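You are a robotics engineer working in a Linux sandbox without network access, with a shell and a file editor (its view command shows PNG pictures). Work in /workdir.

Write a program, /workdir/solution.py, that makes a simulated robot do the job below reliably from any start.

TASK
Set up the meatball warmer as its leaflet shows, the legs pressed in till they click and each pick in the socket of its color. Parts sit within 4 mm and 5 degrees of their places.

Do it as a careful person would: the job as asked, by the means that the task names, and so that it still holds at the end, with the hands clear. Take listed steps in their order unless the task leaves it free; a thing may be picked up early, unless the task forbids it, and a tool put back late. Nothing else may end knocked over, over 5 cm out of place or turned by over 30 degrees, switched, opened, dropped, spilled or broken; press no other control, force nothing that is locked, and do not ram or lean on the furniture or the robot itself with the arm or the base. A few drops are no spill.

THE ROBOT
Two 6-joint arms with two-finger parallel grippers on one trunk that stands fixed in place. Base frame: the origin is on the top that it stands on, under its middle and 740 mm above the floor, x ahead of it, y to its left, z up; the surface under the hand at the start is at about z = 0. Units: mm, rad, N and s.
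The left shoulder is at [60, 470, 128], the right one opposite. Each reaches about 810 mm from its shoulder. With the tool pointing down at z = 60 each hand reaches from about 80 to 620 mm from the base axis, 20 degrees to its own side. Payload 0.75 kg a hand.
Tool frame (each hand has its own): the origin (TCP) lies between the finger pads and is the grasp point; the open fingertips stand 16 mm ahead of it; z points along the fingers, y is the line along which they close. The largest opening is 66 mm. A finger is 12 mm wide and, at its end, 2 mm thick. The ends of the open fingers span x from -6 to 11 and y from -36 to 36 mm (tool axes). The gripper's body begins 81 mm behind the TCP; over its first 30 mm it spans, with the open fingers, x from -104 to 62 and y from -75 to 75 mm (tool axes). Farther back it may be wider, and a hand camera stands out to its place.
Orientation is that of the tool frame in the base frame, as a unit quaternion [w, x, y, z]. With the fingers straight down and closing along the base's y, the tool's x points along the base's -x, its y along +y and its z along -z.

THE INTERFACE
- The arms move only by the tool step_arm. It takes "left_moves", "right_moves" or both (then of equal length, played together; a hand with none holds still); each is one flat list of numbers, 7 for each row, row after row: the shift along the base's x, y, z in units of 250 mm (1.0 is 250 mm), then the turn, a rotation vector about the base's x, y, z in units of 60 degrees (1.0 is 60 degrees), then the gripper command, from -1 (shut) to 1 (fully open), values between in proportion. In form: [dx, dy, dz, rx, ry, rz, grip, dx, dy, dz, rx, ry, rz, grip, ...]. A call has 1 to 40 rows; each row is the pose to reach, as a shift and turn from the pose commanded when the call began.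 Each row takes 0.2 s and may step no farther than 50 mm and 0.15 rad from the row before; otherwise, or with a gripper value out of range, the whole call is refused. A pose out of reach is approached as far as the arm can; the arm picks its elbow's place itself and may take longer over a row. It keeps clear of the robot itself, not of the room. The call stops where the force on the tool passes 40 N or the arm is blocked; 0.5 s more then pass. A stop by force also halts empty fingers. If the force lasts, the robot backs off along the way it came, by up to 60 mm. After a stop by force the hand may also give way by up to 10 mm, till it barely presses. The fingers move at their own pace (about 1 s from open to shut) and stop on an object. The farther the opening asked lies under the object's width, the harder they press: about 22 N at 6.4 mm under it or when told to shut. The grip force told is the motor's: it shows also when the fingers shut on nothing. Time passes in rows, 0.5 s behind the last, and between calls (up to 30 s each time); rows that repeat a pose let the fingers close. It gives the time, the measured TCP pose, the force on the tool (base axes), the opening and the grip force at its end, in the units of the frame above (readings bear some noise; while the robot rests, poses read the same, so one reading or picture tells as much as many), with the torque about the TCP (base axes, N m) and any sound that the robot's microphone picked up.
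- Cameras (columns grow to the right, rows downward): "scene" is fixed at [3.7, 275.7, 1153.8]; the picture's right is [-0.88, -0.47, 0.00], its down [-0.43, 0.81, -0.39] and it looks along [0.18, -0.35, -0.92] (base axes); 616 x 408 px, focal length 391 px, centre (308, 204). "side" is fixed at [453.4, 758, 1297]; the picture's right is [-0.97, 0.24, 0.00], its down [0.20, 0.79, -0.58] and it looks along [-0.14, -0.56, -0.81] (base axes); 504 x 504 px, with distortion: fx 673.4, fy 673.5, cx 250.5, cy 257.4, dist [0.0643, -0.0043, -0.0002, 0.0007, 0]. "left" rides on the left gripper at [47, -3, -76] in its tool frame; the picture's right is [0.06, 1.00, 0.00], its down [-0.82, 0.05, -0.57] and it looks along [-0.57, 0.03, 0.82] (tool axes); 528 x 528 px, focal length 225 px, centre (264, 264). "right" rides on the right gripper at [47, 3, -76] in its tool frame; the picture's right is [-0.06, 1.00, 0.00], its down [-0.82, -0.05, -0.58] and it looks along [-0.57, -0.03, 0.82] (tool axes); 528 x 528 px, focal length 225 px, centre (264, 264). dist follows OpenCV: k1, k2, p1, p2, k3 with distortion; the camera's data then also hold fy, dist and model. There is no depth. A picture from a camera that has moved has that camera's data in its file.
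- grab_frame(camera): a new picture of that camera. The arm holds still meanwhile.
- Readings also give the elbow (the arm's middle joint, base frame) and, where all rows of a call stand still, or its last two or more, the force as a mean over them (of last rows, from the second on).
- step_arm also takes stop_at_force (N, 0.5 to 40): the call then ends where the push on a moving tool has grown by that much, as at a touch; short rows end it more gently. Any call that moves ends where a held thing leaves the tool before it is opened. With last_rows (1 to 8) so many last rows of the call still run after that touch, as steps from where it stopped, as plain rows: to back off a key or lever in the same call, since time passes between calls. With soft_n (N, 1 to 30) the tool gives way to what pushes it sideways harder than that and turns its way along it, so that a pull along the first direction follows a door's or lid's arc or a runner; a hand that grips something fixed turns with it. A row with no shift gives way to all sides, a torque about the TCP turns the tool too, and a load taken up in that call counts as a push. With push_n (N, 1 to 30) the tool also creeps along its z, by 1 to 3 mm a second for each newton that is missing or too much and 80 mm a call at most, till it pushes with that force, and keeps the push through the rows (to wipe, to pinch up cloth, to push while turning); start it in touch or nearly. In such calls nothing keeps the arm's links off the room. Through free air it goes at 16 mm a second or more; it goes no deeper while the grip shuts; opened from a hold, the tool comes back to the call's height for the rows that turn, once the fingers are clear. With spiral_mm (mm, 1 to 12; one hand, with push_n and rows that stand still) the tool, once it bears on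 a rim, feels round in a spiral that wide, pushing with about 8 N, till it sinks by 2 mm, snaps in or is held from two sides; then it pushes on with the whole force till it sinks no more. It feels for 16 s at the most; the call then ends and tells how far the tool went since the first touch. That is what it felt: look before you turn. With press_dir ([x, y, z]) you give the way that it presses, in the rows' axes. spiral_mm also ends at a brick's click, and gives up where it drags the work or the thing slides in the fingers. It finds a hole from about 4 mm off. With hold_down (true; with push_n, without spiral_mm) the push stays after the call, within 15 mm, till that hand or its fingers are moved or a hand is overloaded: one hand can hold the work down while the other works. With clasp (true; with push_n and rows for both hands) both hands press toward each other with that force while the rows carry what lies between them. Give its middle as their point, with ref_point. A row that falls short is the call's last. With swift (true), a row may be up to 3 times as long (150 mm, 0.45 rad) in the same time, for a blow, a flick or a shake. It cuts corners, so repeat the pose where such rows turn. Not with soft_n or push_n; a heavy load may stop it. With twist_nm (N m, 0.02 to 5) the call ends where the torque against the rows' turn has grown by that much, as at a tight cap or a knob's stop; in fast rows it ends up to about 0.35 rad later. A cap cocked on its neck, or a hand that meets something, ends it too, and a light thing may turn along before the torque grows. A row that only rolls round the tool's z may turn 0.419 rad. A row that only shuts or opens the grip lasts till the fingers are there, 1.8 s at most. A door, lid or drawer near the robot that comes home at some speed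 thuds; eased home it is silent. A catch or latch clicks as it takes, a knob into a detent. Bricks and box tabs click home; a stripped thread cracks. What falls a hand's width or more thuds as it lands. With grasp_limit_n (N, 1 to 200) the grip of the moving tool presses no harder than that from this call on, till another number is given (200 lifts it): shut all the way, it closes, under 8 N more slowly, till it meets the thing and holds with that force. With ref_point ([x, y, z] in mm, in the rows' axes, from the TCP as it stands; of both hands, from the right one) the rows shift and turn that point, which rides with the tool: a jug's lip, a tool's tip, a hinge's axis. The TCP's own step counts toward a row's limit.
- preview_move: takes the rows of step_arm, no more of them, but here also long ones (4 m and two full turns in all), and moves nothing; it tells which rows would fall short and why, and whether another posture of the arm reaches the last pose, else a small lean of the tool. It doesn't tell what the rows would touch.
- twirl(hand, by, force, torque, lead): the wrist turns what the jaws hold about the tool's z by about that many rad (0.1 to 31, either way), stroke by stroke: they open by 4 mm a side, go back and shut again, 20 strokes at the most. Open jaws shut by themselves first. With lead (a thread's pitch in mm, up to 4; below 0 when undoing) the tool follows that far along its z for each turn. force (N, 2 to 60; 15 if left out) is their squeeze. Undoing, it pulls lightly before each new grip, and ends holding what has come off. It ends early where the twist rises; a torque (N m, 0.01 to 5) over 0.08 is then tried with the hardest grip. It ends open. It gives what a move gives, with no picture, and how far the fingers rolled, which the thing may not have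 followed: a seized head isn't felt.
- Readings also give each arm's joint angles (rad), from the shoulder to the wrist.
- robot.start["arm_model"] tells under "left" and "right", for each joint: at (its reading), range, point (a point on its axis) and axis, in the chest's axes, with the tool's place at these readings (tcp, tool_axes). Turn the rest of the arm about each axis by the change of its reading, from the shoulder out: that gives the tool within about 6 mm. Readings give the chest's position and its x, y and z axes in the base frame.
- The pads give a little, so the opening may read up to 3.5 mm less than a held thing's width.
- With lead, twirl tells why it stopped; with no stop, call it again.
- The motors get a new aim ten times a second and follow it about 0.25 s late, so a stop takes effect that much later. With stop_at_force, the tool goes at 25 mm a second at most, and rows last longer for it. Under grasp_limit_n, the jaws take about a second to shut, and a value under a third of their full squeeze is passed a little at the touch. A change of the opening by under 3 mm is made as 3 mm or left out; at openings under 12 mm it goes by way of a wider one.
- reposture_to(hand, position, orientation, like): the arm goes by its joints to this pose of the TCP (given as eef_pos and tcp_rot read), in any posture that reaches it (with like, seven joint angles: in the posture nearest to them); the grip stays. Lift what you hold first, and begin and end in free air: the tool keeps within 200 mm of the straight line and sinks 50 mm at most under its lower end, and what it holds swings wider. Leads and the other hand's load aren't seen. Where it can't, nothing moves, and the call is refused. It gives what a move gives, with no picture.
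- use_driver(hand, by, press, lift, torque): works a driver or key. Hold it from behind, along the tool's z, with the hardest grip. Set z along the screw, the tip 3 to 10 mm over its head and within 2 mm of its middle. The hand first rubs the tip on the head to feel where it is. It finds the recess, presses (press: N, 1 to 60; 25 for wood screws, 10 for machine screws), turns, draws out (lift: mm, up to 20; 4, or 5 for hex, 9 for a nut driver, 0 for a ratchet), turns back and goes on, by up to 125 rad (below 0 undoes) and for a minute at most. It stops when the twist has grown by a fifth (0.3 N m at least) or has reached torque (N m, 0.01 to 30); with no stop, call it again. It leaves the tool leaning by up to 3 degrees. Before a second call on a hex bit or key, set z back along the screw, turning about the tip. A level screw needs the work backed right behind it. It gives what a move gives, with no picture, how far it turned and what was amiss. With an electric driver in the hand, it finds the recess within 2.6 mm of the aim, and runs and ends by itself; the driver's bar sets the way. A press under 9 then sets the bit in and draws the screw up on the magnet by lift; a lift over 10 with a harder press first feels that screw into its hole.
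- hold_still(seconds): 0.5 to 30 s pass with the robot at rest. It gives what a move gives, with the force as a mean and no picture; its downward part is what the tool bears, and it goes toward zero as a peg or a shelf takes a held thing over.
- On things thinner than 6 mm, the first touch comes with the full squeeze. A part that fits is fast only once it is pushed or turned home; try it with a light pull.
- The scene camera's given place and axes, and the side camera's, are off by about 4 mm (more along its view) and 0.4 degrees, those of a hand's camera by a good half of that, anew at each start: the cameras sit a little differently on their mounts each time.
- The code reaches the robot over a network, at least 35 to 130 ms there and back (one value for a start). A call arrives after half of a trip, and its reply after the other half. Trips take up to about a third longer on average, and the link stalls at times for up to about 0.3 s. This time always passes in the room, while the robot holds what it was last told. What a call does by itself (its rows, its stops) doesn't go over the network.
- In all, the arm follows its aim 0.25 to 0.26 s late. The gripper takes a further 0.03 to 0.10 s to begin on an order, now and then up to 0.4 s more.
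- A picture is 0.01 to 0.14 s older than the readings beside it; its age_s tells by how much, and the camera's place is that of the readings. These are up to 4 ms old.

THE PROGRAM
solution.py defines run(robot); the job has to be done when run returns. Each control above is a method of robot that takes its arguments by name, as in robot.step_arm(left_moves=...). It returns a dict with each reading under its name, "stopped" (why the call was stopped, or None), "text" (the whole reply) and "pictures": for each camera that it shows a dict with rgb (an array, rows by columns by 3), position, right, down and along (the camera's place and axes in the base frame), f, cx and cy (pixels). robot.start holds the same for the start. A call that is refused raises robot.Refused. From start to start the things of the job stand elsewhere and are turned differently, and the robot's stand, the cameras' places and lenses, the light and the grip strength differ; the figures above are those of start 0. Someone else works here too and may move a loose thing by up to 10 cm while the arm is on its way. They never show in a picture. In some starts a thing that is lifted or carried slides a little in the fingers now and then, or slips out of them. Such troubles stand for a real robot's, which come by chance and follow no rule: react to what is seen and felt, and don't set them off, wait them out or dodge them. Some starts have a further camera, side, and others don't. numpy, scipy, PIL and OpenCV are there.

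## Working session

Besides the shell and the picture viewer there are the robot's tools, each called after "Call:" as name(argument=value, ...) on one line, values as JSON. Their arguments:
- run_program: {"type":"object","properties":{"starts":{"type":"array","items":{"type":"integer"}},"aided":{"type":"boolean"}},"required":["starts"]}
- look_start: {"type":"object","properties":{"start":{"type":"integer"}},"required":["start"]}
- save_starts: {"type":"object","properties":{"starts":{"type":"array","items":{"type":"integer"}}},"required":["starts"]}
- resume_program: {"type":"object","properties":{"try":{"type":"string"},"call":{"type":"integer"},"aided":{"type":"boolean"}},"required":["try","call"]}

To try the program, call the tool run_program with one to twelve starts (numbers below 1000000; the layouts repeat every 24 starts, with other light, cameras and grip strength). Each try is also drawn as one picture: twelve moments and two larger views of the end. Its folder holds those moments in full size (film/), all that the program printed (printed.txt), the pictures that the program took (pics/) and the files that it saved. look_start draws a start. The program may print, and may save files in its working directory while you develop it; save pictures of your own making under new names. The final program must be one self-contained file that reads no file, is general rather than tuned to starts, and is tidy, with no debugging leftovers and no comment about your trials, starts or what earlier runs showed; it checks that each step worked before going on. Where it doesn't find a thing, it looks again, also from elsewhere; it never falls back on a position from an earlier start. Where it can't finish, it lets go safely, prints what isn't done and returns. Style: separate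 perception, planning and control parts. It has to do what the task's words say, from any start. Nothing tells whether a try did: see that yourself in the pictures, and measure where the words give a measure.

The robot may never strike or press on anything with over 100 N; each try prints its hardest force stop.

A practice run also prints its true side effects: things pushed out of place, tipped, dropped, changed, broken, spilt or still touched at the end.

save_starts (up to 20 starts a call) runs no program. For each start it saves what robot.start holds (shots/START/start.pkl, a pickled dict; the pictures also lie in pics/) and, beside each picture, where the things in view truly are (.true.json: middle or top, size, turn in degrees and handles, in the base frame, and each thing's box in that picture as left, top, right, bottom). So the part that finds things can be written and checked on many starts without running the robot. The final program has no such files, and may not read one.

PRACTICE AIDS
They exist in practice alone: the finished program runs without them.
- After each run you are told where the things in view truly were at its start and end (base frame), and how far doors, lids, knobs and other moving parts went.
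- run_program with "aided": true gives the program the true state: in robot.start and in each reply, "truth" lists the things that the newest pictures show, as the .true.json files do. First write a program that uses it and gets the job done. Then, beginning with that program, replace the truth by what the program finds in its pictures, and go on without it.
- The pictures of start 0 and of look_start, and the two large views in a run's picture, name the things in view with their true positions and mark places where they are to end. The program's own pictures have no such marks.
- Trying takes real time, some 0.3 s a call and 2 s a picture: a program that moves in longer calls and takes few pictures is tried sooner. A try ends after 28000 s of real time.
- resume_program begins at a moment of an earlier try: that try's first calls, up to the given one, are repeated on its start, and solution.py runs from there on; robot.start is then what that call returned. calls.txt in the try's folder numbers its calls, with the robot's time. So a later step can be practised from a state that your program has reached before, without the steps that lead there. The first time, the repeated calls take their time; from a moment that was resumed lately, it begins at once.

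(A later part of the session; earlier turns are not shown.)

View /workdir/runs/016_start143/film.png

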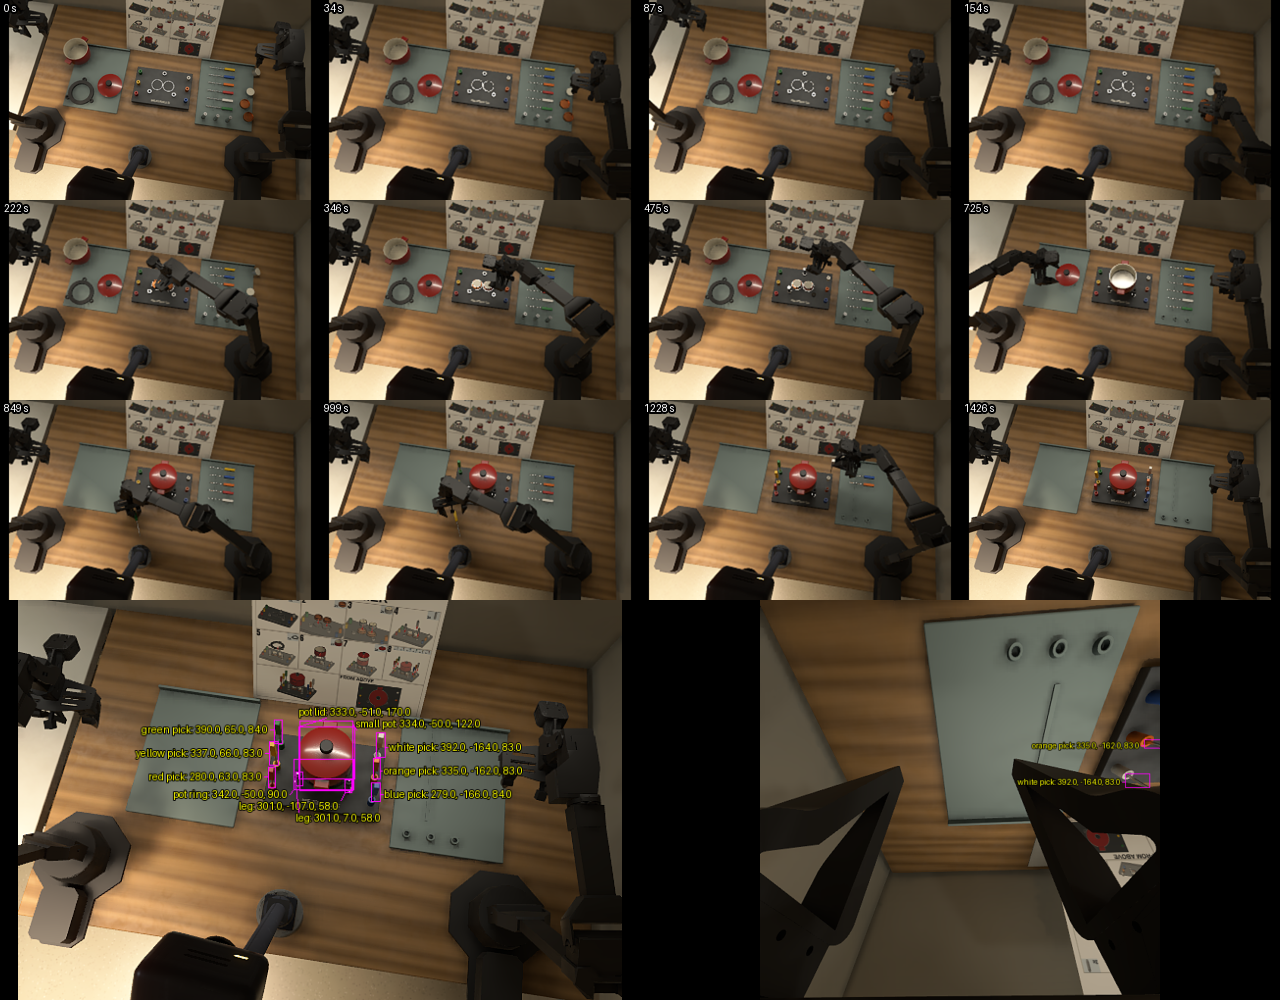

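```bash
cd /workdir && ls && wc -l src/* && cat build.py && cat src/a_geometry.py src/b_shapes.py
```

```text
ba.py
ba2.py
ba3.py
build.py
cache8.py
col.py
det.py
det2.py
dev.py
dims.py
ed.py
edge.py
exp1.py
fake.py
fakeall.sh
fing.py
hooks.py
kfit.py
kfit2.py
kin.py
lib0.py
pics
plot.py
replay.py
runs
shots
solution.py
src
src_012
src_013
src_014
src_016
st.py
start0
t1.py
t2.py
t3.py
t4.py
t5.py
t6.py
t7.py
tmp
tools.py
vis.py
wrap.py
  187 src/a_geometry.py
  220 src/b_shapes.py
  317 src/c_vision.py
  382 src/d_scene.py
  348 src/e_planning.py
  132 src/f_control.py
  410 src/g_job.py
 1996 total
import glob,sys
s=''.join(open(f).read() for f in sorted(glob.glob('/workdir/src/[a-z]_*.py')))
if '--dev' in sys.argv: s+='\n_HOOKS='+repr(open('/workdir/hooks.py').read())+open('/workdir/wrap.py').read()
open('/workdir/solution.py','w').write(s); compile(s,'solution.py','exec'); print(len(s.split('\n')),'lines')
"""Sets up the meatball warmer: cups, tea lights, legs, ring, pot, lid and picks, in that order.

Both arms are first calibrated against the warmer's board. Every part is then found by fitting a
model of its edges to the hand cameras' pictures, taken with a planned grasp, measured again in
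the fingers, set into its place and checked there.

Lengths are in mm. A pose is a 4 x 4 matrix; a twist is a shift followed by a rotation vector.
"""
from collections import Counter
from contextlib import suppress
from dataclasses import dataclass, field, replace
from functools import cached_property, partial
from itertools import chain, cycle, islice, product

import cv2
import numpy as np
from scipy.optimize import least_squares, linear_sum_assignment
from scipy.spatial.transform import Rotation

# --------------------------------------------------------------------------------------------
# Geometry and kinematics
# --------------------------------------------------------------------------------------------

DEG = np.pi / 180
UP = np.array([0.0, 0.0, 1.0])
DOWN = np.diag([-1.0, 1.0, -1.0])


def rot_x(angle):
    c, s = np.cos(angle), np.sin(angle)
    return np.array([[1.0, 0, 0], [0, c, -s], [0, s, c]])


def rot_y(angle):
    c, s = np.cos(angle), np.sin(angle)
    return np.array([[c, 0, s], [0, 1.0, 0], [-s, 0, c]])


def rot_z(angle):
    c, s = np.cos(angle), np.sin(angle)
    return np.array([[c, -s, 0], [s, c, 0], [0, 0, 1.0]])


def rotation(vector):
    return cv2.Rodrigues(np.array(vector, float))[0]


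def rotation_vector(matrix):
    return Rotation.from_matrix(matrix).as_rotvec()


def pose(position=(0, 0, 0), axes=np.eye(3)):
    result = np.eye(4)
    result[:3, :3], result[:3, 3] = axes, position
    return result


def inverse(frame):
    return pose(-frame[:3, 3] @ frame[:3, :3], frame[:3, :3].T)


def apply(frame, points):
    return np.asarray(points, float) @ frame[:3, :3].T + frame[:3, 3]


def from_twist(twist):
    return pose(twist[:3], rotation(twist[3:]))


def to_twist(frame):
    return np.r_[frame[:3, 3], rotation_vector(frame[:3, :3])]


def shifted(frame, shift):
    return pose(frame[:3, 3] + shift, frame[:3, :3])


def raised(frame, height):
    return shifted(frame, UP * height)


def turned(frame, angle):
    """The frame turned about its own z."""
    return frame @ pose(axes=rot_z(angle))


def unit(vector):
    return vector / (np.linalg.norm(vector, axis=-1, keepdims=True) + 1e-12)


def wrap(angle, period=2 * np.pi):
    return (angle + period / 2) % period - period / 2


def heading(vector):
    return np.arctan2(vector[1], vector[0])


def tilt_of(frame):
    return np.arccos(np.clip(frame[2, 2], -1, 1))


def swing(start, end):
    """The smallest rotation that takes one direction into another."""
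    axis = np.cross(start, end)
    return rotation(unit(axis) * np.arctan2(np.linalg.norm(axis), start @ end))


def levelled(frame):
    return pose(frame[:3, 3], swing(frame[:3, 2], UP) @ frame[:3, :3])


def flat_distance(a, b):
    return np.linalg.norm(a[:2, 3] - b[:2, 3])


def grid(*ranges):
    """All combinations of values from these ranges (start, end, step), one in each row."""
    axes = (np.arange(*limits, dtype=float) for limits in ranges)
    return np.stack(np.meshgrid(*axes), -1).reshape(-1, len(ranges))


def tool_axes(yaw, lean=0.0):
    """Fingers down, then leaning away from the hand camera, towards the heading yaw."""
    return rot_z(yaw) @ rot_y(-lean) @ DOWN


SHOULDERS = {"left": np.array([60.0, 470, 128]), "right": np.array([60.0, -470, 128])}
UPPER_ARM = np.array([60.0, 0, 300])
FOREARM, HAND = 300.0, 199.8
MAX_OPENING = 66.0
# Narrower than the true ranges: clear of the stops, the stretched elbow and the straight wrist.
JOINT_LOW = np.array([-1.6, -1.7, 0.45, -2.9, 0.25, -2.95])
JOINT_HIGH = np.array([1.6, 1.15, 3.0, 2.9, 2.1, 2.95])
WAIST_INWARD = 1.315


def forward(side, joints):
    """The tool's pose at these six joint angles."""
    upper = rot_z(joints[0]) @ rot_y(joints[1])
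    fore = upper @ rot_y(joints[2])
    axes = fore @ rot_z(joints[3]) @ rot_y(joints[4]) @ rot_z(joints[5])
    return pose(SHOULDERS[side] + upper @ UPPER_ARM + FOREARM * fore[:, 2] + HAND * axes[:, 2], axes)


def solve_joints(side, tool):
    """Joint angles for a tool pose, elbow up; the arm is stretched where the pose is too far."""
    wrist = tool[:3, 3] - HAND * tool[:3, 2] - SHOULDERS[side]
    upper, kink = np.linalg.norm(UPPER_ARM), np.arctan2(UPPER_ARM[0], UPPER_ARM[2])
    bend = np.arccos(np.clip((wrist @ wrist - upper**2 - FOREARM**2) / (2 * upper * FOREARM), -1, 1))
    waist = heading(wrist)
    shoulder = (np.arctan2(np.hypot(wrist[0], wrist[1]), wrist[2]) - kink
                - np.arctan2(FOREARM * np.sin(bend), upper + FOREARM * np.cos(bend)))
    rest = (rot_z(waist) @ rot_y(shoulder + bend + kink)).T @ tool[:3, :3]
    return np.array([waist, shoulder, bend + kink, heading(rest[:, 2]),
                     np.arccos(np.clip(rest[2, 2], -1, 1)), np.arctan2(rest[2, 1], -rest[2, 0])])


def joint_room(joints):
    """How far the joints are from the nearest of their limits; below zero, beyond one."""
    return min((joints - JOINT_LOW).min(), (JOINT_HIGH - joints).min())


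def forearm_frame(side, joints):
    """A frame at the elbow whose z runs along the forearm."""
    upper = rot_z(joints[0]) @ rot_y(joints[1])
    return pose(SHOULDERS[side] + upper @ UPPER_ARM, upper @ rot_y(joints[2]))


def straight(start, end):
    """A stroke: a pose for each share of the way, from 0 to 1."""
    turn = rotation_vector(end[:3, :3] @ start[:3, :3].T)
    return lambda share: pose(start[:3, 3] + share * (end[:3, 3] - start[:3, 3]),
                              rotation(share * turn) @ start[:3, :3])


def steps_between(a, b, shift, turn):
    """How many steps of this size it takes from one pose to another."""
    angle = np.arccos(np.clip((np.sum(a[:3, :3] * b[:3, :3]) - 1) / 2, -1, 1))
    return max(np.linalg.norm(a[:3, 3] - b[:3, 3]) / shift, angle / turn)


def waypoints(stroke, shift, turn):
    """Poses along a stroke that begin and end gently and lie no farther apart than given."""
    rough = [stroke(share) for share in np.linspace(0, 1, 7)]
    count = int(np.ceil(9 * max(steps_between(a, b, shift, turn) for a, b in zip(rough, rough[1:])) - 1e-3))
    return [stroke(share**2 * (3 - 2 * share)) for share in np.linspace(0, 1, count + 1)[1:]]


# --------------------------------------------------------------------------------------------
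# Perception: models of the parts
# --------------------------------------------------------------------------------------------

def edge_circle(x, y, z, radius, contrast=0):
    """Edge samples (point, tangent, contrast); contrast is 1 if brighter inside, -1 if darker."""
    count = int(np.clip(radius * 2.2, 8, 64))
    angle = (np.arange(count) + 0.5) * 2 * np.pi / count
    c, s, zero = np.cos(angle), np.sin(angle), np.zeros(count)
    return np.c_[x + radius * c, y + radius * s, zero + z, -s, c, zero, zero + contrast]


def edge_line(start, end, count=None):
    start, end = np.array(start, float), np.array(end, float)
    count = count or int(np.clip(np.linalg.norm(end - start) / 3.5, 2, 20))
    along = (np.arange(count)[:, None] + 0.5) / count
    return np.c_[start + along * (end - start), np.tile(unit(end - start), (count, 1)), np.zeros(count)]


def disc_points(z, radii, count=12):
    angle = np.arange(count) * 2 * np.pi / count
    return np.vstack([np.c_[r * np.cos(angle + k), r * np.sin(angle + k), np.full(count, z)]
                      for k, r in enumerate(radii)])


def spread_round(radius, count):
    return [radius * rot_z(2 * np.pi * k / count)[:2, 0] for k in range(count)]


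@dataclass(eq=False)
class Shape:
    """A rigid thing as the cameras see it, in its own frame."""
    lines: list = field(default_factory=list)   # edge samples that don't depend on the viewpoint
    tubes: list = field(default_factory=list)   # upright: x, y, inner and outer radius, bottom, top
    boxes: list = field(default_factory=list)   # lowest and highest corner
    cones: list = field(default_factory=list)   # on the z axis: bottom, top and the radii there

    def edges(self, eye):
        """The edge samples that can be seen from a point."""
        samples = list(self.lines)
        for x, y, _, radius, bottom, top in self.tubes:
            if top - bottom >= 8:
                count = int(min(20, (top - bottom - 2) / 3.5 + 0.5, 7 * radius))
                samples += self._flanks([x, y], (bottom + 1, top - 1), (radius, radius), eye, count)
        for bottom, top, *radii in self.cones:
            samples += self._flanks([0, 0], (bottom, top), radii, eye, 6)
        for low, high in self.boxes:
            samples += self._box_edges(np.array(low, float), np.array(high, float), eye)
        samples = np.vstack(samples)
        return samples[~self.hides(samples[:, :3], eye)]

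    def hides(self, points, eye, slack=0.35):
        """Which points the thing covers, seen from the eye."""
        hidden = np.zeros(len(points), bool)
        rays = eye - points + 1e-9
        if self.tubes:
            x, y, inner, outer, bottom, top = np.array(self.tubes).T[..., None]
            ends = ((np.array([bottom + slack, top - slack]) - points[:, 2]) / rays[:, 2]).clip(0, 1)
            enter, leave = np.minimum(*ends), np.maximum(*ends)
            x, y, dx, dy = points[:, 0] - x, points[:, 1] - y, rays[:, 0], rays[:, 1]
            nearest = (-(x * dx + y * dy) / (dx * dx + dy * dy)).clip(enter, leave)
            near, first, last = (np.hypot(x + t * dx, y + t * dy) for t in (nearest, enter, leave))
            through_wall = (np.maximum(first, last) > inner + slack) | (inner == 0)
            hidden |= ((leave > enter) & (near < outer - slack) & through_wall).any(0)
        for low, high in self.boxes:
            a, b = (np.add(low, slack) - points) / rays, (np.subtract(high, slack) - points) / rays
            hidden |= np.maximum(np.minimum(a, b).max(1), 0) < np.minimum(np.maximum(a, b).min(1), 1)
        return hidden

    def distance(self, points):
        """How far each point is from the thing; below zero inside it."""
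        gaps = []
        for x, y, inner, outer, bottom, top in self.tubes:
            radius = np.hypot(points[:, 0] - x, points[:, 1] - y)
            gaps.append([np.maximum(radius - outer, inner - radius if inner else -outer),
                         np.maximum(bottom - points[:, 2], points[:, 2] - top), np.full(len(points), -1e3)])
        for low, high in self.boxes:
            gaps.append(np.maximum(low - points, points - high).T)
        gaps = np.array(gaps)
        return (np.sqrt((np.maximum(gaps, 0)**2).sum(1)) + np.minimum(gaps.max(1), 0)).min(0)

    @cached_property
    def skin(self):
        """A few points that span the thing's outside."""
        points = [edge_circle(x, y, z, outer)[::2, :3] for x, y, _, outer, bottom, top in self.tubes
                  for z in np.linspace(bottom, top, 2 + int((top - bottom) / 25))]
        for low, high in self.boxes:
            points.append(list(product(*(np.linspace(a, b, 3) for a, b in zip(low, high)))))
        return np.vstack(points)

    @cached_property
    def surface(self):
        """Points all over the thing's outside, about 2 mm apart."""
        low, size = self.skin.min(0), np.ptp(self.skin, axis=0)
        points = low + grid(*((0, length + 0.1, length / np.ceil(length / 2)) for length in size))
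        return points[np.abs(self.distance(points) + 0.7) < 1]

    @cached_property
    def centre(self):
        return (self.skin.min(0) + self.skin.max(0)) / 2

    @cached_property
    def radius(self):
        return np.linalg.norm(self.skin - self.centre, axis=1).max()

    @staticmethod
    def _flanks(axis, heights, radii, eye, count):
        offset = eye[:2] - axis
        distance = np.linalg.norm(offset)
        if distance < 1.3 * radii[1]:
            return []
        angles = heading(offset) + np.arccos(radii[1] / distance) * np.array([-1, 1])
        return [edge_line(*np.c_[axis + np.outer(radii, rot_z(angle)[:2, 0]), heights], count)
                for angle in angles]

    @staticmethod
    def _box_edges(low, high, eye):
        lines = []
        facing, corner = np.array([eye < low, eye > high]), np.array([low, high])
        for along, a, b in ((0, 1, 2), (1, 2, 0), (2, 0, 1)):
            for i, j in ((0, 0), (0, 1), (1, 0), (1, 1)):
                if facing[i, a] != facing[j, b]:
                    ends = corner.copy()
                    ends[:, a], ends[:, b] = corner[i, a], corner[j, b]
                    lines.append(edge_line(*ends, max(5, int((high - low)[along] / 4))))
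        return lines


def finger_shape(opening):
    """The outlines of both fingertips, in the tool's frame."""
    lines = []
    for side in (-1, 1):
        tip, toe, heel, back = (np.array([[8.6, 1.5, 16.05], [-1.4, 0, 16.2], [-26.3, 6.9, -52.3],
                                          [15.5, 17.7, -19.7]]) + [0, opening / 2, 0]) * [1, side, 1]
        end = np.array([tip[0], toe[1], tip[2]])
        lines += [edge_line(toe + 0.05 * (heel - toe), toe + 0.8 * (heel - toe)),
                  edge_line(tip + 0.08 * (back - tip), back, 20),
                  edge_line(end + 0.15 * (toe - end), toe + 0.15 * (end - toe), 6)]
    return Shape(lines)


def hand_shape(opening):
    """Boxes round the fingers, the gripper's body, its camera and the wrist."""
    boxes = [((-25, -75, -105), (30, 75, -75)), ((30, -25, -100), (62, 25, -66)),
             ((-108, -25, -140), (-25, 25, -95)), ((-32, -32, -230), (32, 32, -105))]
    for front, back in ((0, 7), (7, 18), (18, 36), (36, 62), (62, 91)):
        low, high = max(-1.4 - 0.37 * back, -30), min(8.6 + 0.2 * back, 26)
        inside, outside = opening / 2, opening / 2 + min(1.5 + 0.45 * back, 24)
        boxes += [((low, inside, 16.2 - back), (high, outside, 16.2 - front)),
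                  ((low, -outside, 16.2 - back), (high, -inside, 16.2 - front))]
    return Shape(boxes=boxes)


def hand_spheres(opening):
    """Spheres (x, y, z, radius) that fill the hand, its bulky end with room to spare."""
    spheres = [[x, y, -92, 24] for x in (-10, 15) for y in (-58, -25, 25, 58)]
    spheres += [[50, -10, -80, 24], [50, 10, -80, 24], [-84, 0, -122, 34], [-45, 0, -122, 34]]
    spheres += [[0, 0, z, 40] for z in (-140, -180, -215)]
    for back in (1, 3.5, 7, 11, 16, 23, 32, 43, 56, 72):
        radius = min(0.75 + 0.24 * back, 12)
        across = np.linspace(-1.6 - 0.37 * back + radius, 8.8 + 0.2 * back - radius, 3)
        spheres += [[x, side * (opening / 2 + radius), 16.2 - back, radius] for x in across for side in (-1, 1)]
    return np.array(spheres)


# The board's frame: on the table under its middle, x away from the lettering.
BOARD_HALF, BOARD_TOP = np.array([89.8, 134.8]), 20.0
CUP_SEATS = [np.array([8.0, y]) for y in (27, -27)]
LEG_SEATS, LEG_SOCKET_TOP = spread_round(66, 3), 34.4
PICK_SEATS, PICK_SOCKET_TOP = [np.array([x, y]) for y in (-115.0, 115.0) for x in (55, 0, -55)], 48.5


def board_shape():
    corners = [[*(BOARD_HALF * sign), BOARD_TOP] for sign in ((1, 1), (-1, 1), (-1, -1), (1, -1))]
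    shape = Shape([edge_line(corners[k - 1], corners[k]) for k in range(4)])
    for seat in CUP_SEATS:
        shape.lines += [edge_circle(*seat, 24.3, 26.45, 1)[::2], edge_circle(*seat, 24.3, 24.4, -1)[::2]]
    for seat in LEG_SEATS:
        shape.lines += [edge_circle(*seat, LEG_SOCKET_TOP, 9.3, 1), edge_circle(*seat, 33.5, 4.7, -1)]
        shape.tubes.append((*seat, 4.7, 9.3, 27, LEG_SOCKET_TOP))
    for seat in PICK_SEATS:
        shape.lines += [edge_circle(*seat, PICK_SOCKET_TOP, 8.4), edge_circle(*seat, 46.4, 2.3, -1)]
        shape.tubes.append((*seat, 5.5, 8.4, BOARD_TOP, PICK_SOCKET_TOP))
    return shape


BOARD = board_shape()

TRAY_HALF, TRAY_TOP = np.array([164.0, 128.8]), 10.0
TRAY = Shape([edge_line([*(TRAY_HALF * a), TRAY_TOP], [*(TRAY_HALF * b), TRAY_TOP], 40)
              for a, b in (((1, 1), (-1, 1)), ((-1, 1), (-1, -1)), ((-1, -1), (1, -1)))])

CUP = Shape([edge_circle(0, 0, z, radius) for z, radius in ((13.65, 22.83), (12.1, 20.1), (4.4, 19.8), (0.3, 22.8))],
            [(0, 0, 19.9, 22.8, 6, 13.5), (0, 0, 19.9, 22.8, 0, 7), (0, 0, 0, 22.8, 0, 4.2)])
TEA_LIGHT = Shape([edge_circle(0, 0, 20.6, 18.9), edge_circle(0, 0, 0, 18.9)], [(0, 0, 0, 18.9, 0, 20.6)])
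LEG = Shape([edge_circle(0, 0, z, radius) for z, radius in ((70.6, 2), (69.1, 3.3), (62.4, 7.3), (12.3, 7.3))],
            [(0, 0, 0, 3.35, 61, 69.1), (0, 0, 0, 7.3, 12.3, 62.4), (0, 0, 0, 4.4, 0, 13)])
LID = Shape([edge_circle(0, 0, z, radius) for z, radius in ((9.1, 58.85), (42.4, 12), (30.3, 13.8))],
            [(0, 0, 0, 13.8, 30, 40.5), (0, 0, 0, 58.5, 7, 9), (0, 0, 0, 53, 0, 7), (0, 0, 0, 42, 9, 15),
             (0, 0, 0, 24, 15, 21)])
POT = Shape([edge_circle(0, 0, 69.2, 57.5, 1), edge_circle(0, 0, 69.2, 55, -1), edge_circle(0, 0, 9.7, 56.9)],
            [(0, 0, 55, 57.8, 10, 69), (0, 0, 0, 56.8, 9.7, 12), (0, 0, 0, 41, 0, 7)],
            [((57, -15.6, 51), (77.8, 15.6, 60)), ((-77.8, -15.6, 51), (-57, 15.6, 60))])
PICK = Shape([edge_circle(0, 0, -0.2, 0.55)], [(0, 0, 0, 1.45, 6, 76), (0, 0, 0, 0.5, 0, 6)],
             [((-5.66, -5.66, 75.1), (5.66, 5.66, 124.3))], [(-0.3, 6, 0.55, 1.5)])


def ring_shape():
    shape = Shape([edge_circle(0, 0, z, radius) for z, radius in ((9, 60.25), (9, 43.8), (1.9, 42.4), (0, 60.25))],
                  [(0, 0, 42.4, 60.2, 0, 7.5)])
    for lug in LEG_SEATS:
        rim = edge_circle(*lug, 8.8, 10.3)
        shape.lines += [rim[np.linalg.norm(rim[:, :2], axis=1) > 61], edge_circle(*lug, 8.8, 5.7)]
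        shape.tubes.append((*lug, 4.2, 10.3, 0, 7.5))
    return shape


RING = ring_shape()
```

```bash
cd /workdir && cat src/g_job.py
```

```text
# --------------------------------------------------------------------------------------------
# The job
# --------------------------------------------------------------------------------------------

PADS = pose([3, 0, 10])      # in the tool's frame


@dataclass
class Load:
    """A part in the fingers."""
    part: Part
    grasp: Grasp
    frame: np.ndarray        # in the tool's frame
    origin: np.ndarray       # where it was taken from


class Job:
    ATTEMPTS = 10
    CRUISING_HEIGHT = 110.0
    PRESS_LIMIT = 33.0

    def __init__(self, robot):
        self.robot = robot
        self.calibration = Calibration({side: inverse(reading_pose(robot.start, side))
                                        @ camera_pose(robot.start["pictures"][side]) for side in SIDES})
        self.arms = {side: Arm(robot, side, self.calibration) for side in SIDES}
        self.scene = Scene(self.calibration)
        self.planner = Planner(self.scene, self.calibration, self.arms)
        self.arm = self.arms["right"]      # the one at work; the other is parked
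        self.grasp = None                  # from when the fingers go down to a part until they are clear again
        self.load = None
        self.greys = {side: np.ones(3) for side in SIDES}
        self.sockets = {}
        self.seats = {}

    # ---- getting about

    def travel(self, ends, rest=1, beyond=None):
        """Goes to the first of these tool poses that there is a way to, and on from to the pose beyond it."""
        arm, load = self.arm, self.load
        spheres = loaded_spheres(arm.width, load.part.kind.shape, load.frame) if load else hand_spheres(arm.width)
        obstacles = self.planner.obstacles(arm.side)
        for index, end in enumerate(ends[:24]):
            onward = [straight(end, beyond[index])] if beyond else []
            floor = (end[2, 3] - 15 if load else self.CRUISING_HEIGHT) * (flat_distance(arm.tool, end) > 110)
            for strokes in islice(self.planner.routes(arm.side, arm.tool, end, spheres, obstacles, floor), 0, 9, 3):
                verdict = arm.preview(strokes + onward)
                if "short" not in verdict:
                    arm.follow(strokes, Arm.CARRYING if load else Arm.FAST, rest)
                    return index
                if "no clear posture" in verdict:
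                    break
        raise NoWay(f"the {arm.side} arm finds no way")

    def park(self):
        self.travel([pose([x, 440 * OUTWARD[self.arm.side], z], DOWN) for x, z in ((290, 230), (330, 270))], rest=0)

    def use(self, side):
        if side != self.arm.side:
            self.park()
            self.arm = self.arms[side]

    def sides_for(self, point):
        """Both arms, the one first that is handier for a point."""
        return sorted(SIDES, key=lambda side: np.linalg.norm(point - SHOULDERS[side]) - 230 * (side == self.arm.side))

    # ---- looking

    def look(self):
        arm = self.arm
        view = self.calibration.view(arm.side, take_picture(self.robot, arm.side), arm.width)
        view.grey = self.greys[arm.side]
        if flat_distance(view.tool, self.scene.board) < 200:
            held = [(self.load.part.kind.shape, view.tool @ self.load.frame)] if self.load else []
            self.scene.register(view, held)
        return view

    def tour(self, stops):
        """Shows points to the hand camera and pauses at each; stops are (point, distance, yaw, lean)."""
        side = self.arm.side
        if self.arm.opening < MAX_OPENING:
            self.arm.grip(MAX_OPENING)
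        for target, distance, yaw, lean in stops:
            wanted = tool_axes(heading(target - SHOULDERS[side]) + yaw * DEG, lean * DEG)
            try:
                self.travel(self.planner.viewpoints(side, target, distance, self.planner.obstacles(side),
                                                    lambda tool: 3 * np.linalg.norm(tool[:3, :3] - wanted)))
            except NoWay:
                continue
            yield

    def spot_board(self, camera):
        self.calibration.expect_board(find_board(View(take_picture(self.robot, camera))).frame)

    def learn_from_board(self, scale):
        """Takes pictures all round the board and learns the arm's errors; gives them if the board showed."""
        arm, calibration, pictures, readings = self.arm, self.calibration, [], []
        target = apply(self.scene.board, [0, 20 * OUTWARD[arm.side], 20])
        stops = (290, 0, 15), (220, -60, 0), (200, -60, 40), (240, 0, 55), (190, 0, 20), (260, 60, 40), (200, 80, 10)
        for _ in self.tour((target, distance * scale, yaw, lean) for distance, yaw, lean in stops):
            pictures.append(take_picture(self.robot, arm.side))
            readings.append(reading_pose(arm.reading, arm.side))
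        if pictures:
            calibration.fit_mount(arm.side, pictures, readings)
        found = sum(calibration.learn(calibration.view(arm.side, picture, arm.width)) for picture in pictures)
        return pictures if found >= 4 else []

    def calibrate(self):
        """Calibrates the arm at work, from farther off if the board does not show; gives views of the board."""
        arm, fixed_cameras = self.arm, sorted(set(self.robot.start["pictures"]) - set(SIDES))
        for scale, camera in zip((1, 1.2, 1.4), cycle(fixed_cameras)):
            views = [self.calibration.view(arm.side, picture, arm.width) for picture in self.learn_from_board(scale)]
            if views:
                self.greys[arm.side] = board_grey(views, self.scene.board)
                for view in views:
                    view.grey = self.greys[arm.side]
                return views
            self.park()
            if not self.calibration.sightings:
                self.spot_board(camera)
        raise Trouble(f"the {arm.side} camera does not find the board")

    def survey(self, thorough=False):
        """Views of the arm's side of the table; a thorough survey takes in the middle and the rim as well."""
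        stops = [(420, 230, 30), (280, 220, 30), (150, 260, 0), (140, 340, 30), (210, 460, 0), (300, 430, 0),
                 (430, 430, 0)]
        if thorough:
            stops += [(540, 400, 0), (500, 150, -30), (380, 60, 0), (260, 60, 30), (170, 70, 0)]
        outward = OUTWARD[self.arm.side]
        return [self.look() for _ in self.tour((np.array([x, y * outward, 10]), 290, yaw * outward, 5)
                                               for x, y, yaw in stops)]

    def inspect(self, target, distance):
        """Views of a point from two sides."""
        for side in self.sides_for(target):
            self.use(side)
            views = [self.look() for _ in self.tour((target, distance, yaw, 25) for yaw in (-40, 40))]
            if views:
                return views
        raise NoWay("no arm gets to a viewpoint")

    def prepare(self):
        """Calibrates both arms and finds the sockets' colours, the trays and the parts."""
        self.spot_board("scene")
        views = {}
        for side in SIDES:
            self.use(side)
            views[side] = self.calibrate()
        self.sockets = socket_colours(views["left"] + views["right"], self.scene.board)
        for side in SIDES:
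            self.use(side)
            views[side] = self.survey()
        self.scene.trays = [find_tray(views[side], self.scene.board, OUTWARD[side]).frame for side in SIDES]
        for part in self.scene.parts:
            side = "left" if part.kind in (POTS, LIDS, RINGS) else "right"
            part.frame = self.scene.search(part, views[side], part.kind.rests[:1])

    def hunt(self, part):
        """Searches for a lost part: first round the places where it is guessed, then all over the table."""
        for guess in part.guesses:
            point = apply(guess, part.kind.shape.centre)
            part.frame = self.scene.search_round(part, self.inspect(point, 270), point)
            if part.frame is not None:
                return
        views = []
        for side in (self.arm.side, OTHER_SIDE[self.arm.side]):
            self.use(side)
            views += self.survey(thorough=True)
            part.frame = self.scene.search(part, views, part.kind.rests)
            if part.frame is not None:
                return
        raise Trouble(f"the {part} is nowhere to be seen")

    def locate(self, part):
        """Measures a part from nearby, after a search if it is not where it was; gives the views."""
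        for _ in range(3):
            if part.frame is None:
                self.hunt(part)
            views = self.inspect(part.centre, 135 + part.kind.shape.radius)
            frame, merit = self.scene.identify(part, views, part.frame)
            if merit > Scene.GOOD_MERIT and self.scene.colour_share(part, views, frame) > 0.2:
                part.frame, part.guesses = frame, []
                self.scene.refresh(views, part)
                return views
            part.frame, part.guesses = None, [part.frame]
        raise Trouble(f"the {part} is not seen clearly")

    def measure_load(self, by_tip=False):
        """Makes sure that the part is still in the fingers and looks how it lies there; gives the view."""
        load = self.load
        if not self.grips():
            raise Trouble(f"the {load.part} has slipped out")
        view = self.look()
        frame, merit = self.scene.follow_in_hand(load.part, view, view.tool @ load.frame, view.tool @ PADS, by_tip)
        if merit > Scene.LEAST_MERIT:
            load.frame = inverse(view.tool) @ frame
        return view

    # ---- taking and putting

    def grab(self, part, moves, views):
        """Closes the fingers on a part in the first of these ways that there is a route to."""
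        arm = self.arm
        try:
            move = moves[self.travel([move.hover for move in moves],
                                     beyond=[move.start @ move.grasp.tool for move in moves])]
        except NoWay:
            part.mishaps.update({move.grasp for move in moves})
            raise
        grasp, view = move.grasp, self.look()
        seen, _ = self.scene.measure(part, views + [view], move.start, spread([1.5, 1.5, 0.7], [0.3, 0.3, 2]))
        if self.scene.measure(part, [view], seen, spread(0.7, 0.7))[1] < Scene.LEAST_MERIT:
            raise Trouble(f"the {part} has been moved")
        part.frame, self.grasp = seen, grasp
        tool = inverse(view.correction) @ seen @ grasp.tool
        arm.grip(grasp.opening)
        arm.home_in(shifted(tool, way_up(tool) * 7), way_up(tool), PADS[:3, 3], min(1.2, grasp.margin / 3))
        arm.go(shifted(tool, way_up(tool) * 2.5))
        arm.go(tool)
        arm.grip(0)
        if not self.grips():
            part.mishaps[grasp] += 1
            raise Trouble(f"the fingers missed the {part}")
        frame = inverse(view.correction @ arm.tool) @ seen
        frame[1, 3] = inverse(grasp.tool)[1, 3]
        return Load(part, grasp, frame, seen)

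    def grips(self):
        return -4.5 < self.arm.width - self.grasp.width < 2.5 and self.arm.width > 0.3

    def take(self, part, moves, views):
        self.load, part.frame = self.grab(part, moves, views), None
        self.arm.go(raised(self.arm.tool, 20))
        self.measure_load()

    def let_go(self):
        arm, grasp = self.arm, self.grasp
        self.load = None
        with suppress(Trouble):      # the move is cut short if the part leaves the fingers
            arm.relax()
        arm.grip(max(grasp.opening, arm.width + 4))
        arm.go(shifted(arm.tool, way_up(arm.tool) * (grasp.hover + 15)))
        self.grasp = None

    def carry(self, seat, heights):
        """Brings the part in the fingers over a seat, at the first height in reach; gives its pose in the seat."""
        arm, load = self.arm, self.load
        held = replace(load.grasp, tool=inverse(load.frame))
        options = (self.planner.handholds(arm.side, load.part, seat.frame, held)
                   or self.planner.handholds(arm.side, load.part, seat.frame, load.grasp))
        goals = [goal for _, goal in options[:8]]
        if flat_distance(arm.tool @ load.frame, seat.frame) < 20:
            goals.sort(key=lambda goal: np.linalg.norm(goal - arm.tool @ load.frame))
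        return goals[self.travel([raised(goal, seat.depth + height) @ held.tool
                                  for height in heights for goal in goals]) % len(goals)]

    def put(self, seat):
        """Sets the part in the fingers down on a seat."""
        arm, load = self.arm, self.load
        part = load.part
        # A single camera judges depth least well, so later tries aim a little nearer or farther.
        for aside in (0, 0, 0.9, -0.9, 0):
            if part.kind.shape.radius > 50:      # a long part that has turned in the fingers needs more room
                self.carry(seat, (55, 35, 16))
                self.measure_load(by_tip=part.kind is PICKS and not load.grasp.blind)
            goal = self.carry(seat, (16,))
            view = self.measure_load()
            seated = inverse(view.correction) @ goal @ inverse(load.frame)
            seated = shifted(seated, aside * np.cross(seated[:3, 1], UP))
            arm.home_in(raised(seated, seat.depth + 3), UP, load.frame[:3, 3], 0.6)
            if self.lower(raised(seated, seat.proud), seat.depth + 3 - seat.proud):
                part.frame = goal
                self.let_go()
                return
            arm.go(raised(seated, seat.depth + 16))
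        raise Trouble(f"the {part} does not go into its place")

    def lower(self, seated, start):
        """Sinks the tool from a height over a pose; tells whether it got there."""
        for height in [*np.linspace(start, -1.2, int(start / 4.5) + 2)[1:], -4.5]:
            self.arm.go(raised(seated, height), touching=True)
            gap = self.arm.tool[2, 3] - seated[2, 3]
            if height < 0 and gap < 2.5:
                return True
            if gap > height + 6.5:
                break
        return False

    def press(self, part, seat, moves, views):
        """Pushes a part that stands in its seat home; tells whether it clicked."""
        arm, standing = self.arm, self.grab(part, moves, views).origin
        upright = pose(seat.frame[:3, 3], levelled(standing)[:3, :3])
        home = upright @ inverse(standing) @ arm.tool
        with suppress(Trouble):      # a stop by force ends the push as well
            for depth in range(0, 46, 3):
                arm.go(raised(home, -depth), touching=True)
                if arm.heard_click or arm.push > self.PRESS_LIMIT:
                    break
        clicked, part.frame = arm.heard_click, upright
        self.let_go()
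        return clicked

    def recover(self, seat):
        """Gets the hand empty and clear after trouble on the way to a seat."""
        arm, load = self.arm, self.load
        if load:
            load.part.mishaps[load.grasp] += 1
            arm.grip(0)
            if self.grips():
                self.set_aside()
        if self.load:
            fallen = arm.tool @ load.frame
            near = [frame for frame in (seat.frame, load.origin) if flat_distance(frame, fallen) < 40]
            load.part.guesses = near + [self.scene.at_rest(load.part.kind, fallen)]
        if self.grasp:
            self.let_go()

    def set_aside(self):
        """Puts the part in the fingers back where it was or, failing that, on a free place."""
        def seats():
            yield Seat(load.origin, depth=12)
            yield from self.planner.stopovers(load.part, (self.arm.side, [load.grasp]))

        load = self.load
        for seat in seats():
            if self.load:
                with suppress(Trouble):
                    self.put(seat)
                    return

    # ---- the steps

    def advance(self, part, seat):
        """Looks at a part and does the next thing that it needs; tells whether it is in its seat."""
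        views = self.locate(part)
        error = seat.error(part.kind, part.frame)
        if error < 1 and not seat.proud:
            return True
        pressing = seat.proud and error < 3
        side, moves, target = self.planner.plan(part, seat, self.arm.side, PRESS_GRASPS if pressing else None)
        if side != self.arm.side:
            self.use(side)
            views = []
        if pressing:
            sunk = part.frame[2, 3] < seat.frame[2, 3] + seat.proud / 2
            return self.press(part, seat, moves, views) or sunk
        self.take(part, moves, views)
        self.put(target)
        return False

    def assemble(self, part, seat):
        """Brings a part into its seat and makes sure that it is there."""
        self.seats[part], part.placed = seat, False
        for _ in range(self.ATTEMPTS):
            try:
                if self.advance(part, seat):
                    part.placed = True
                    return
            except Trouble as trouble:
                print(f"Trying again, as {trouble}.")
                with suppress(Trouble):
                    self.recover(seat)
        raise Trouble(f"the {part} does not get into its place")

    def fit(self, kind, place, height, depth, proud=0.0, colour=None):
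        """Assembles the next part of a kind at a place on the board; gives where it came to sit."""
        part = next(part for part in self.scene.parts
                    if part.kind is kind and part not in self.seats and colour in (None, part.colour))
        self.assemble(part, Seat(self.scene.board @ pose([*place, height]), depth, proud))
        return apply(inverse(self.scene.board), part.frame[:3, 3])[:2]

    def review(self):
        """Looks over the finished warmer from both sides and sets right what has shifted on top of it."""
        views = []
        for side in (self.arm.side, OTHER_SIDE[self.arm.side]):
            self.use(side)
            views += self.inspect(apply(self.scene.board, [0, 80 * OUTWARD[side], 120]), 230)
        for part, seat in list(self.seats.items()):
            if part.placed and part.kind in (LIDS, PICKS) and not self.scene.still_there(part, views):
                with suppress(Trouble):
                    self.assemble(part, seat)

    def set_up(self):
        """The leaflet's steps."""
        for cup in [self.fit(CUPS, place, 21, 3.3) for place in CUP_SEATS]:
            self.fit(TEA_LIGHTS, cup, 25.3, 9.3)
        for place in sorted(LEG_SEATS, key=lambda place: -place[1]):
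            self.fit(LEGS, place, 22.3, 12, proud=2)
        ring = self.fit(RINGS, (0, 0), 84.8, 8)
        pot = self.fit(POTS, ring, 86.4, 9)
        self.fit(LIDS, pot, 148.4, 7)
        for colour, place in sorted(self.sockets.items(), key=lambda socket: (-socket[1][1], -socket[1][0])):
            with suppress(Trouble):
                self.fit(PICKS, place, 21.7, 26.8, colour=colour)
        self.review()


def run(robot):
    job = Job(robot)
    try:
        job.prepare()
        job.set_up()
    except Trouble as trouble:
        print(f"Stopping, as {trouble}.")
    with suppress(Trouble):
        job.park()
    missing = [str(part) for part in job.scene.parts if not part.placed]
    print(f"Not done, as not in place: {', '.join(missing)}." if missing else "The warmer is set up.")
```

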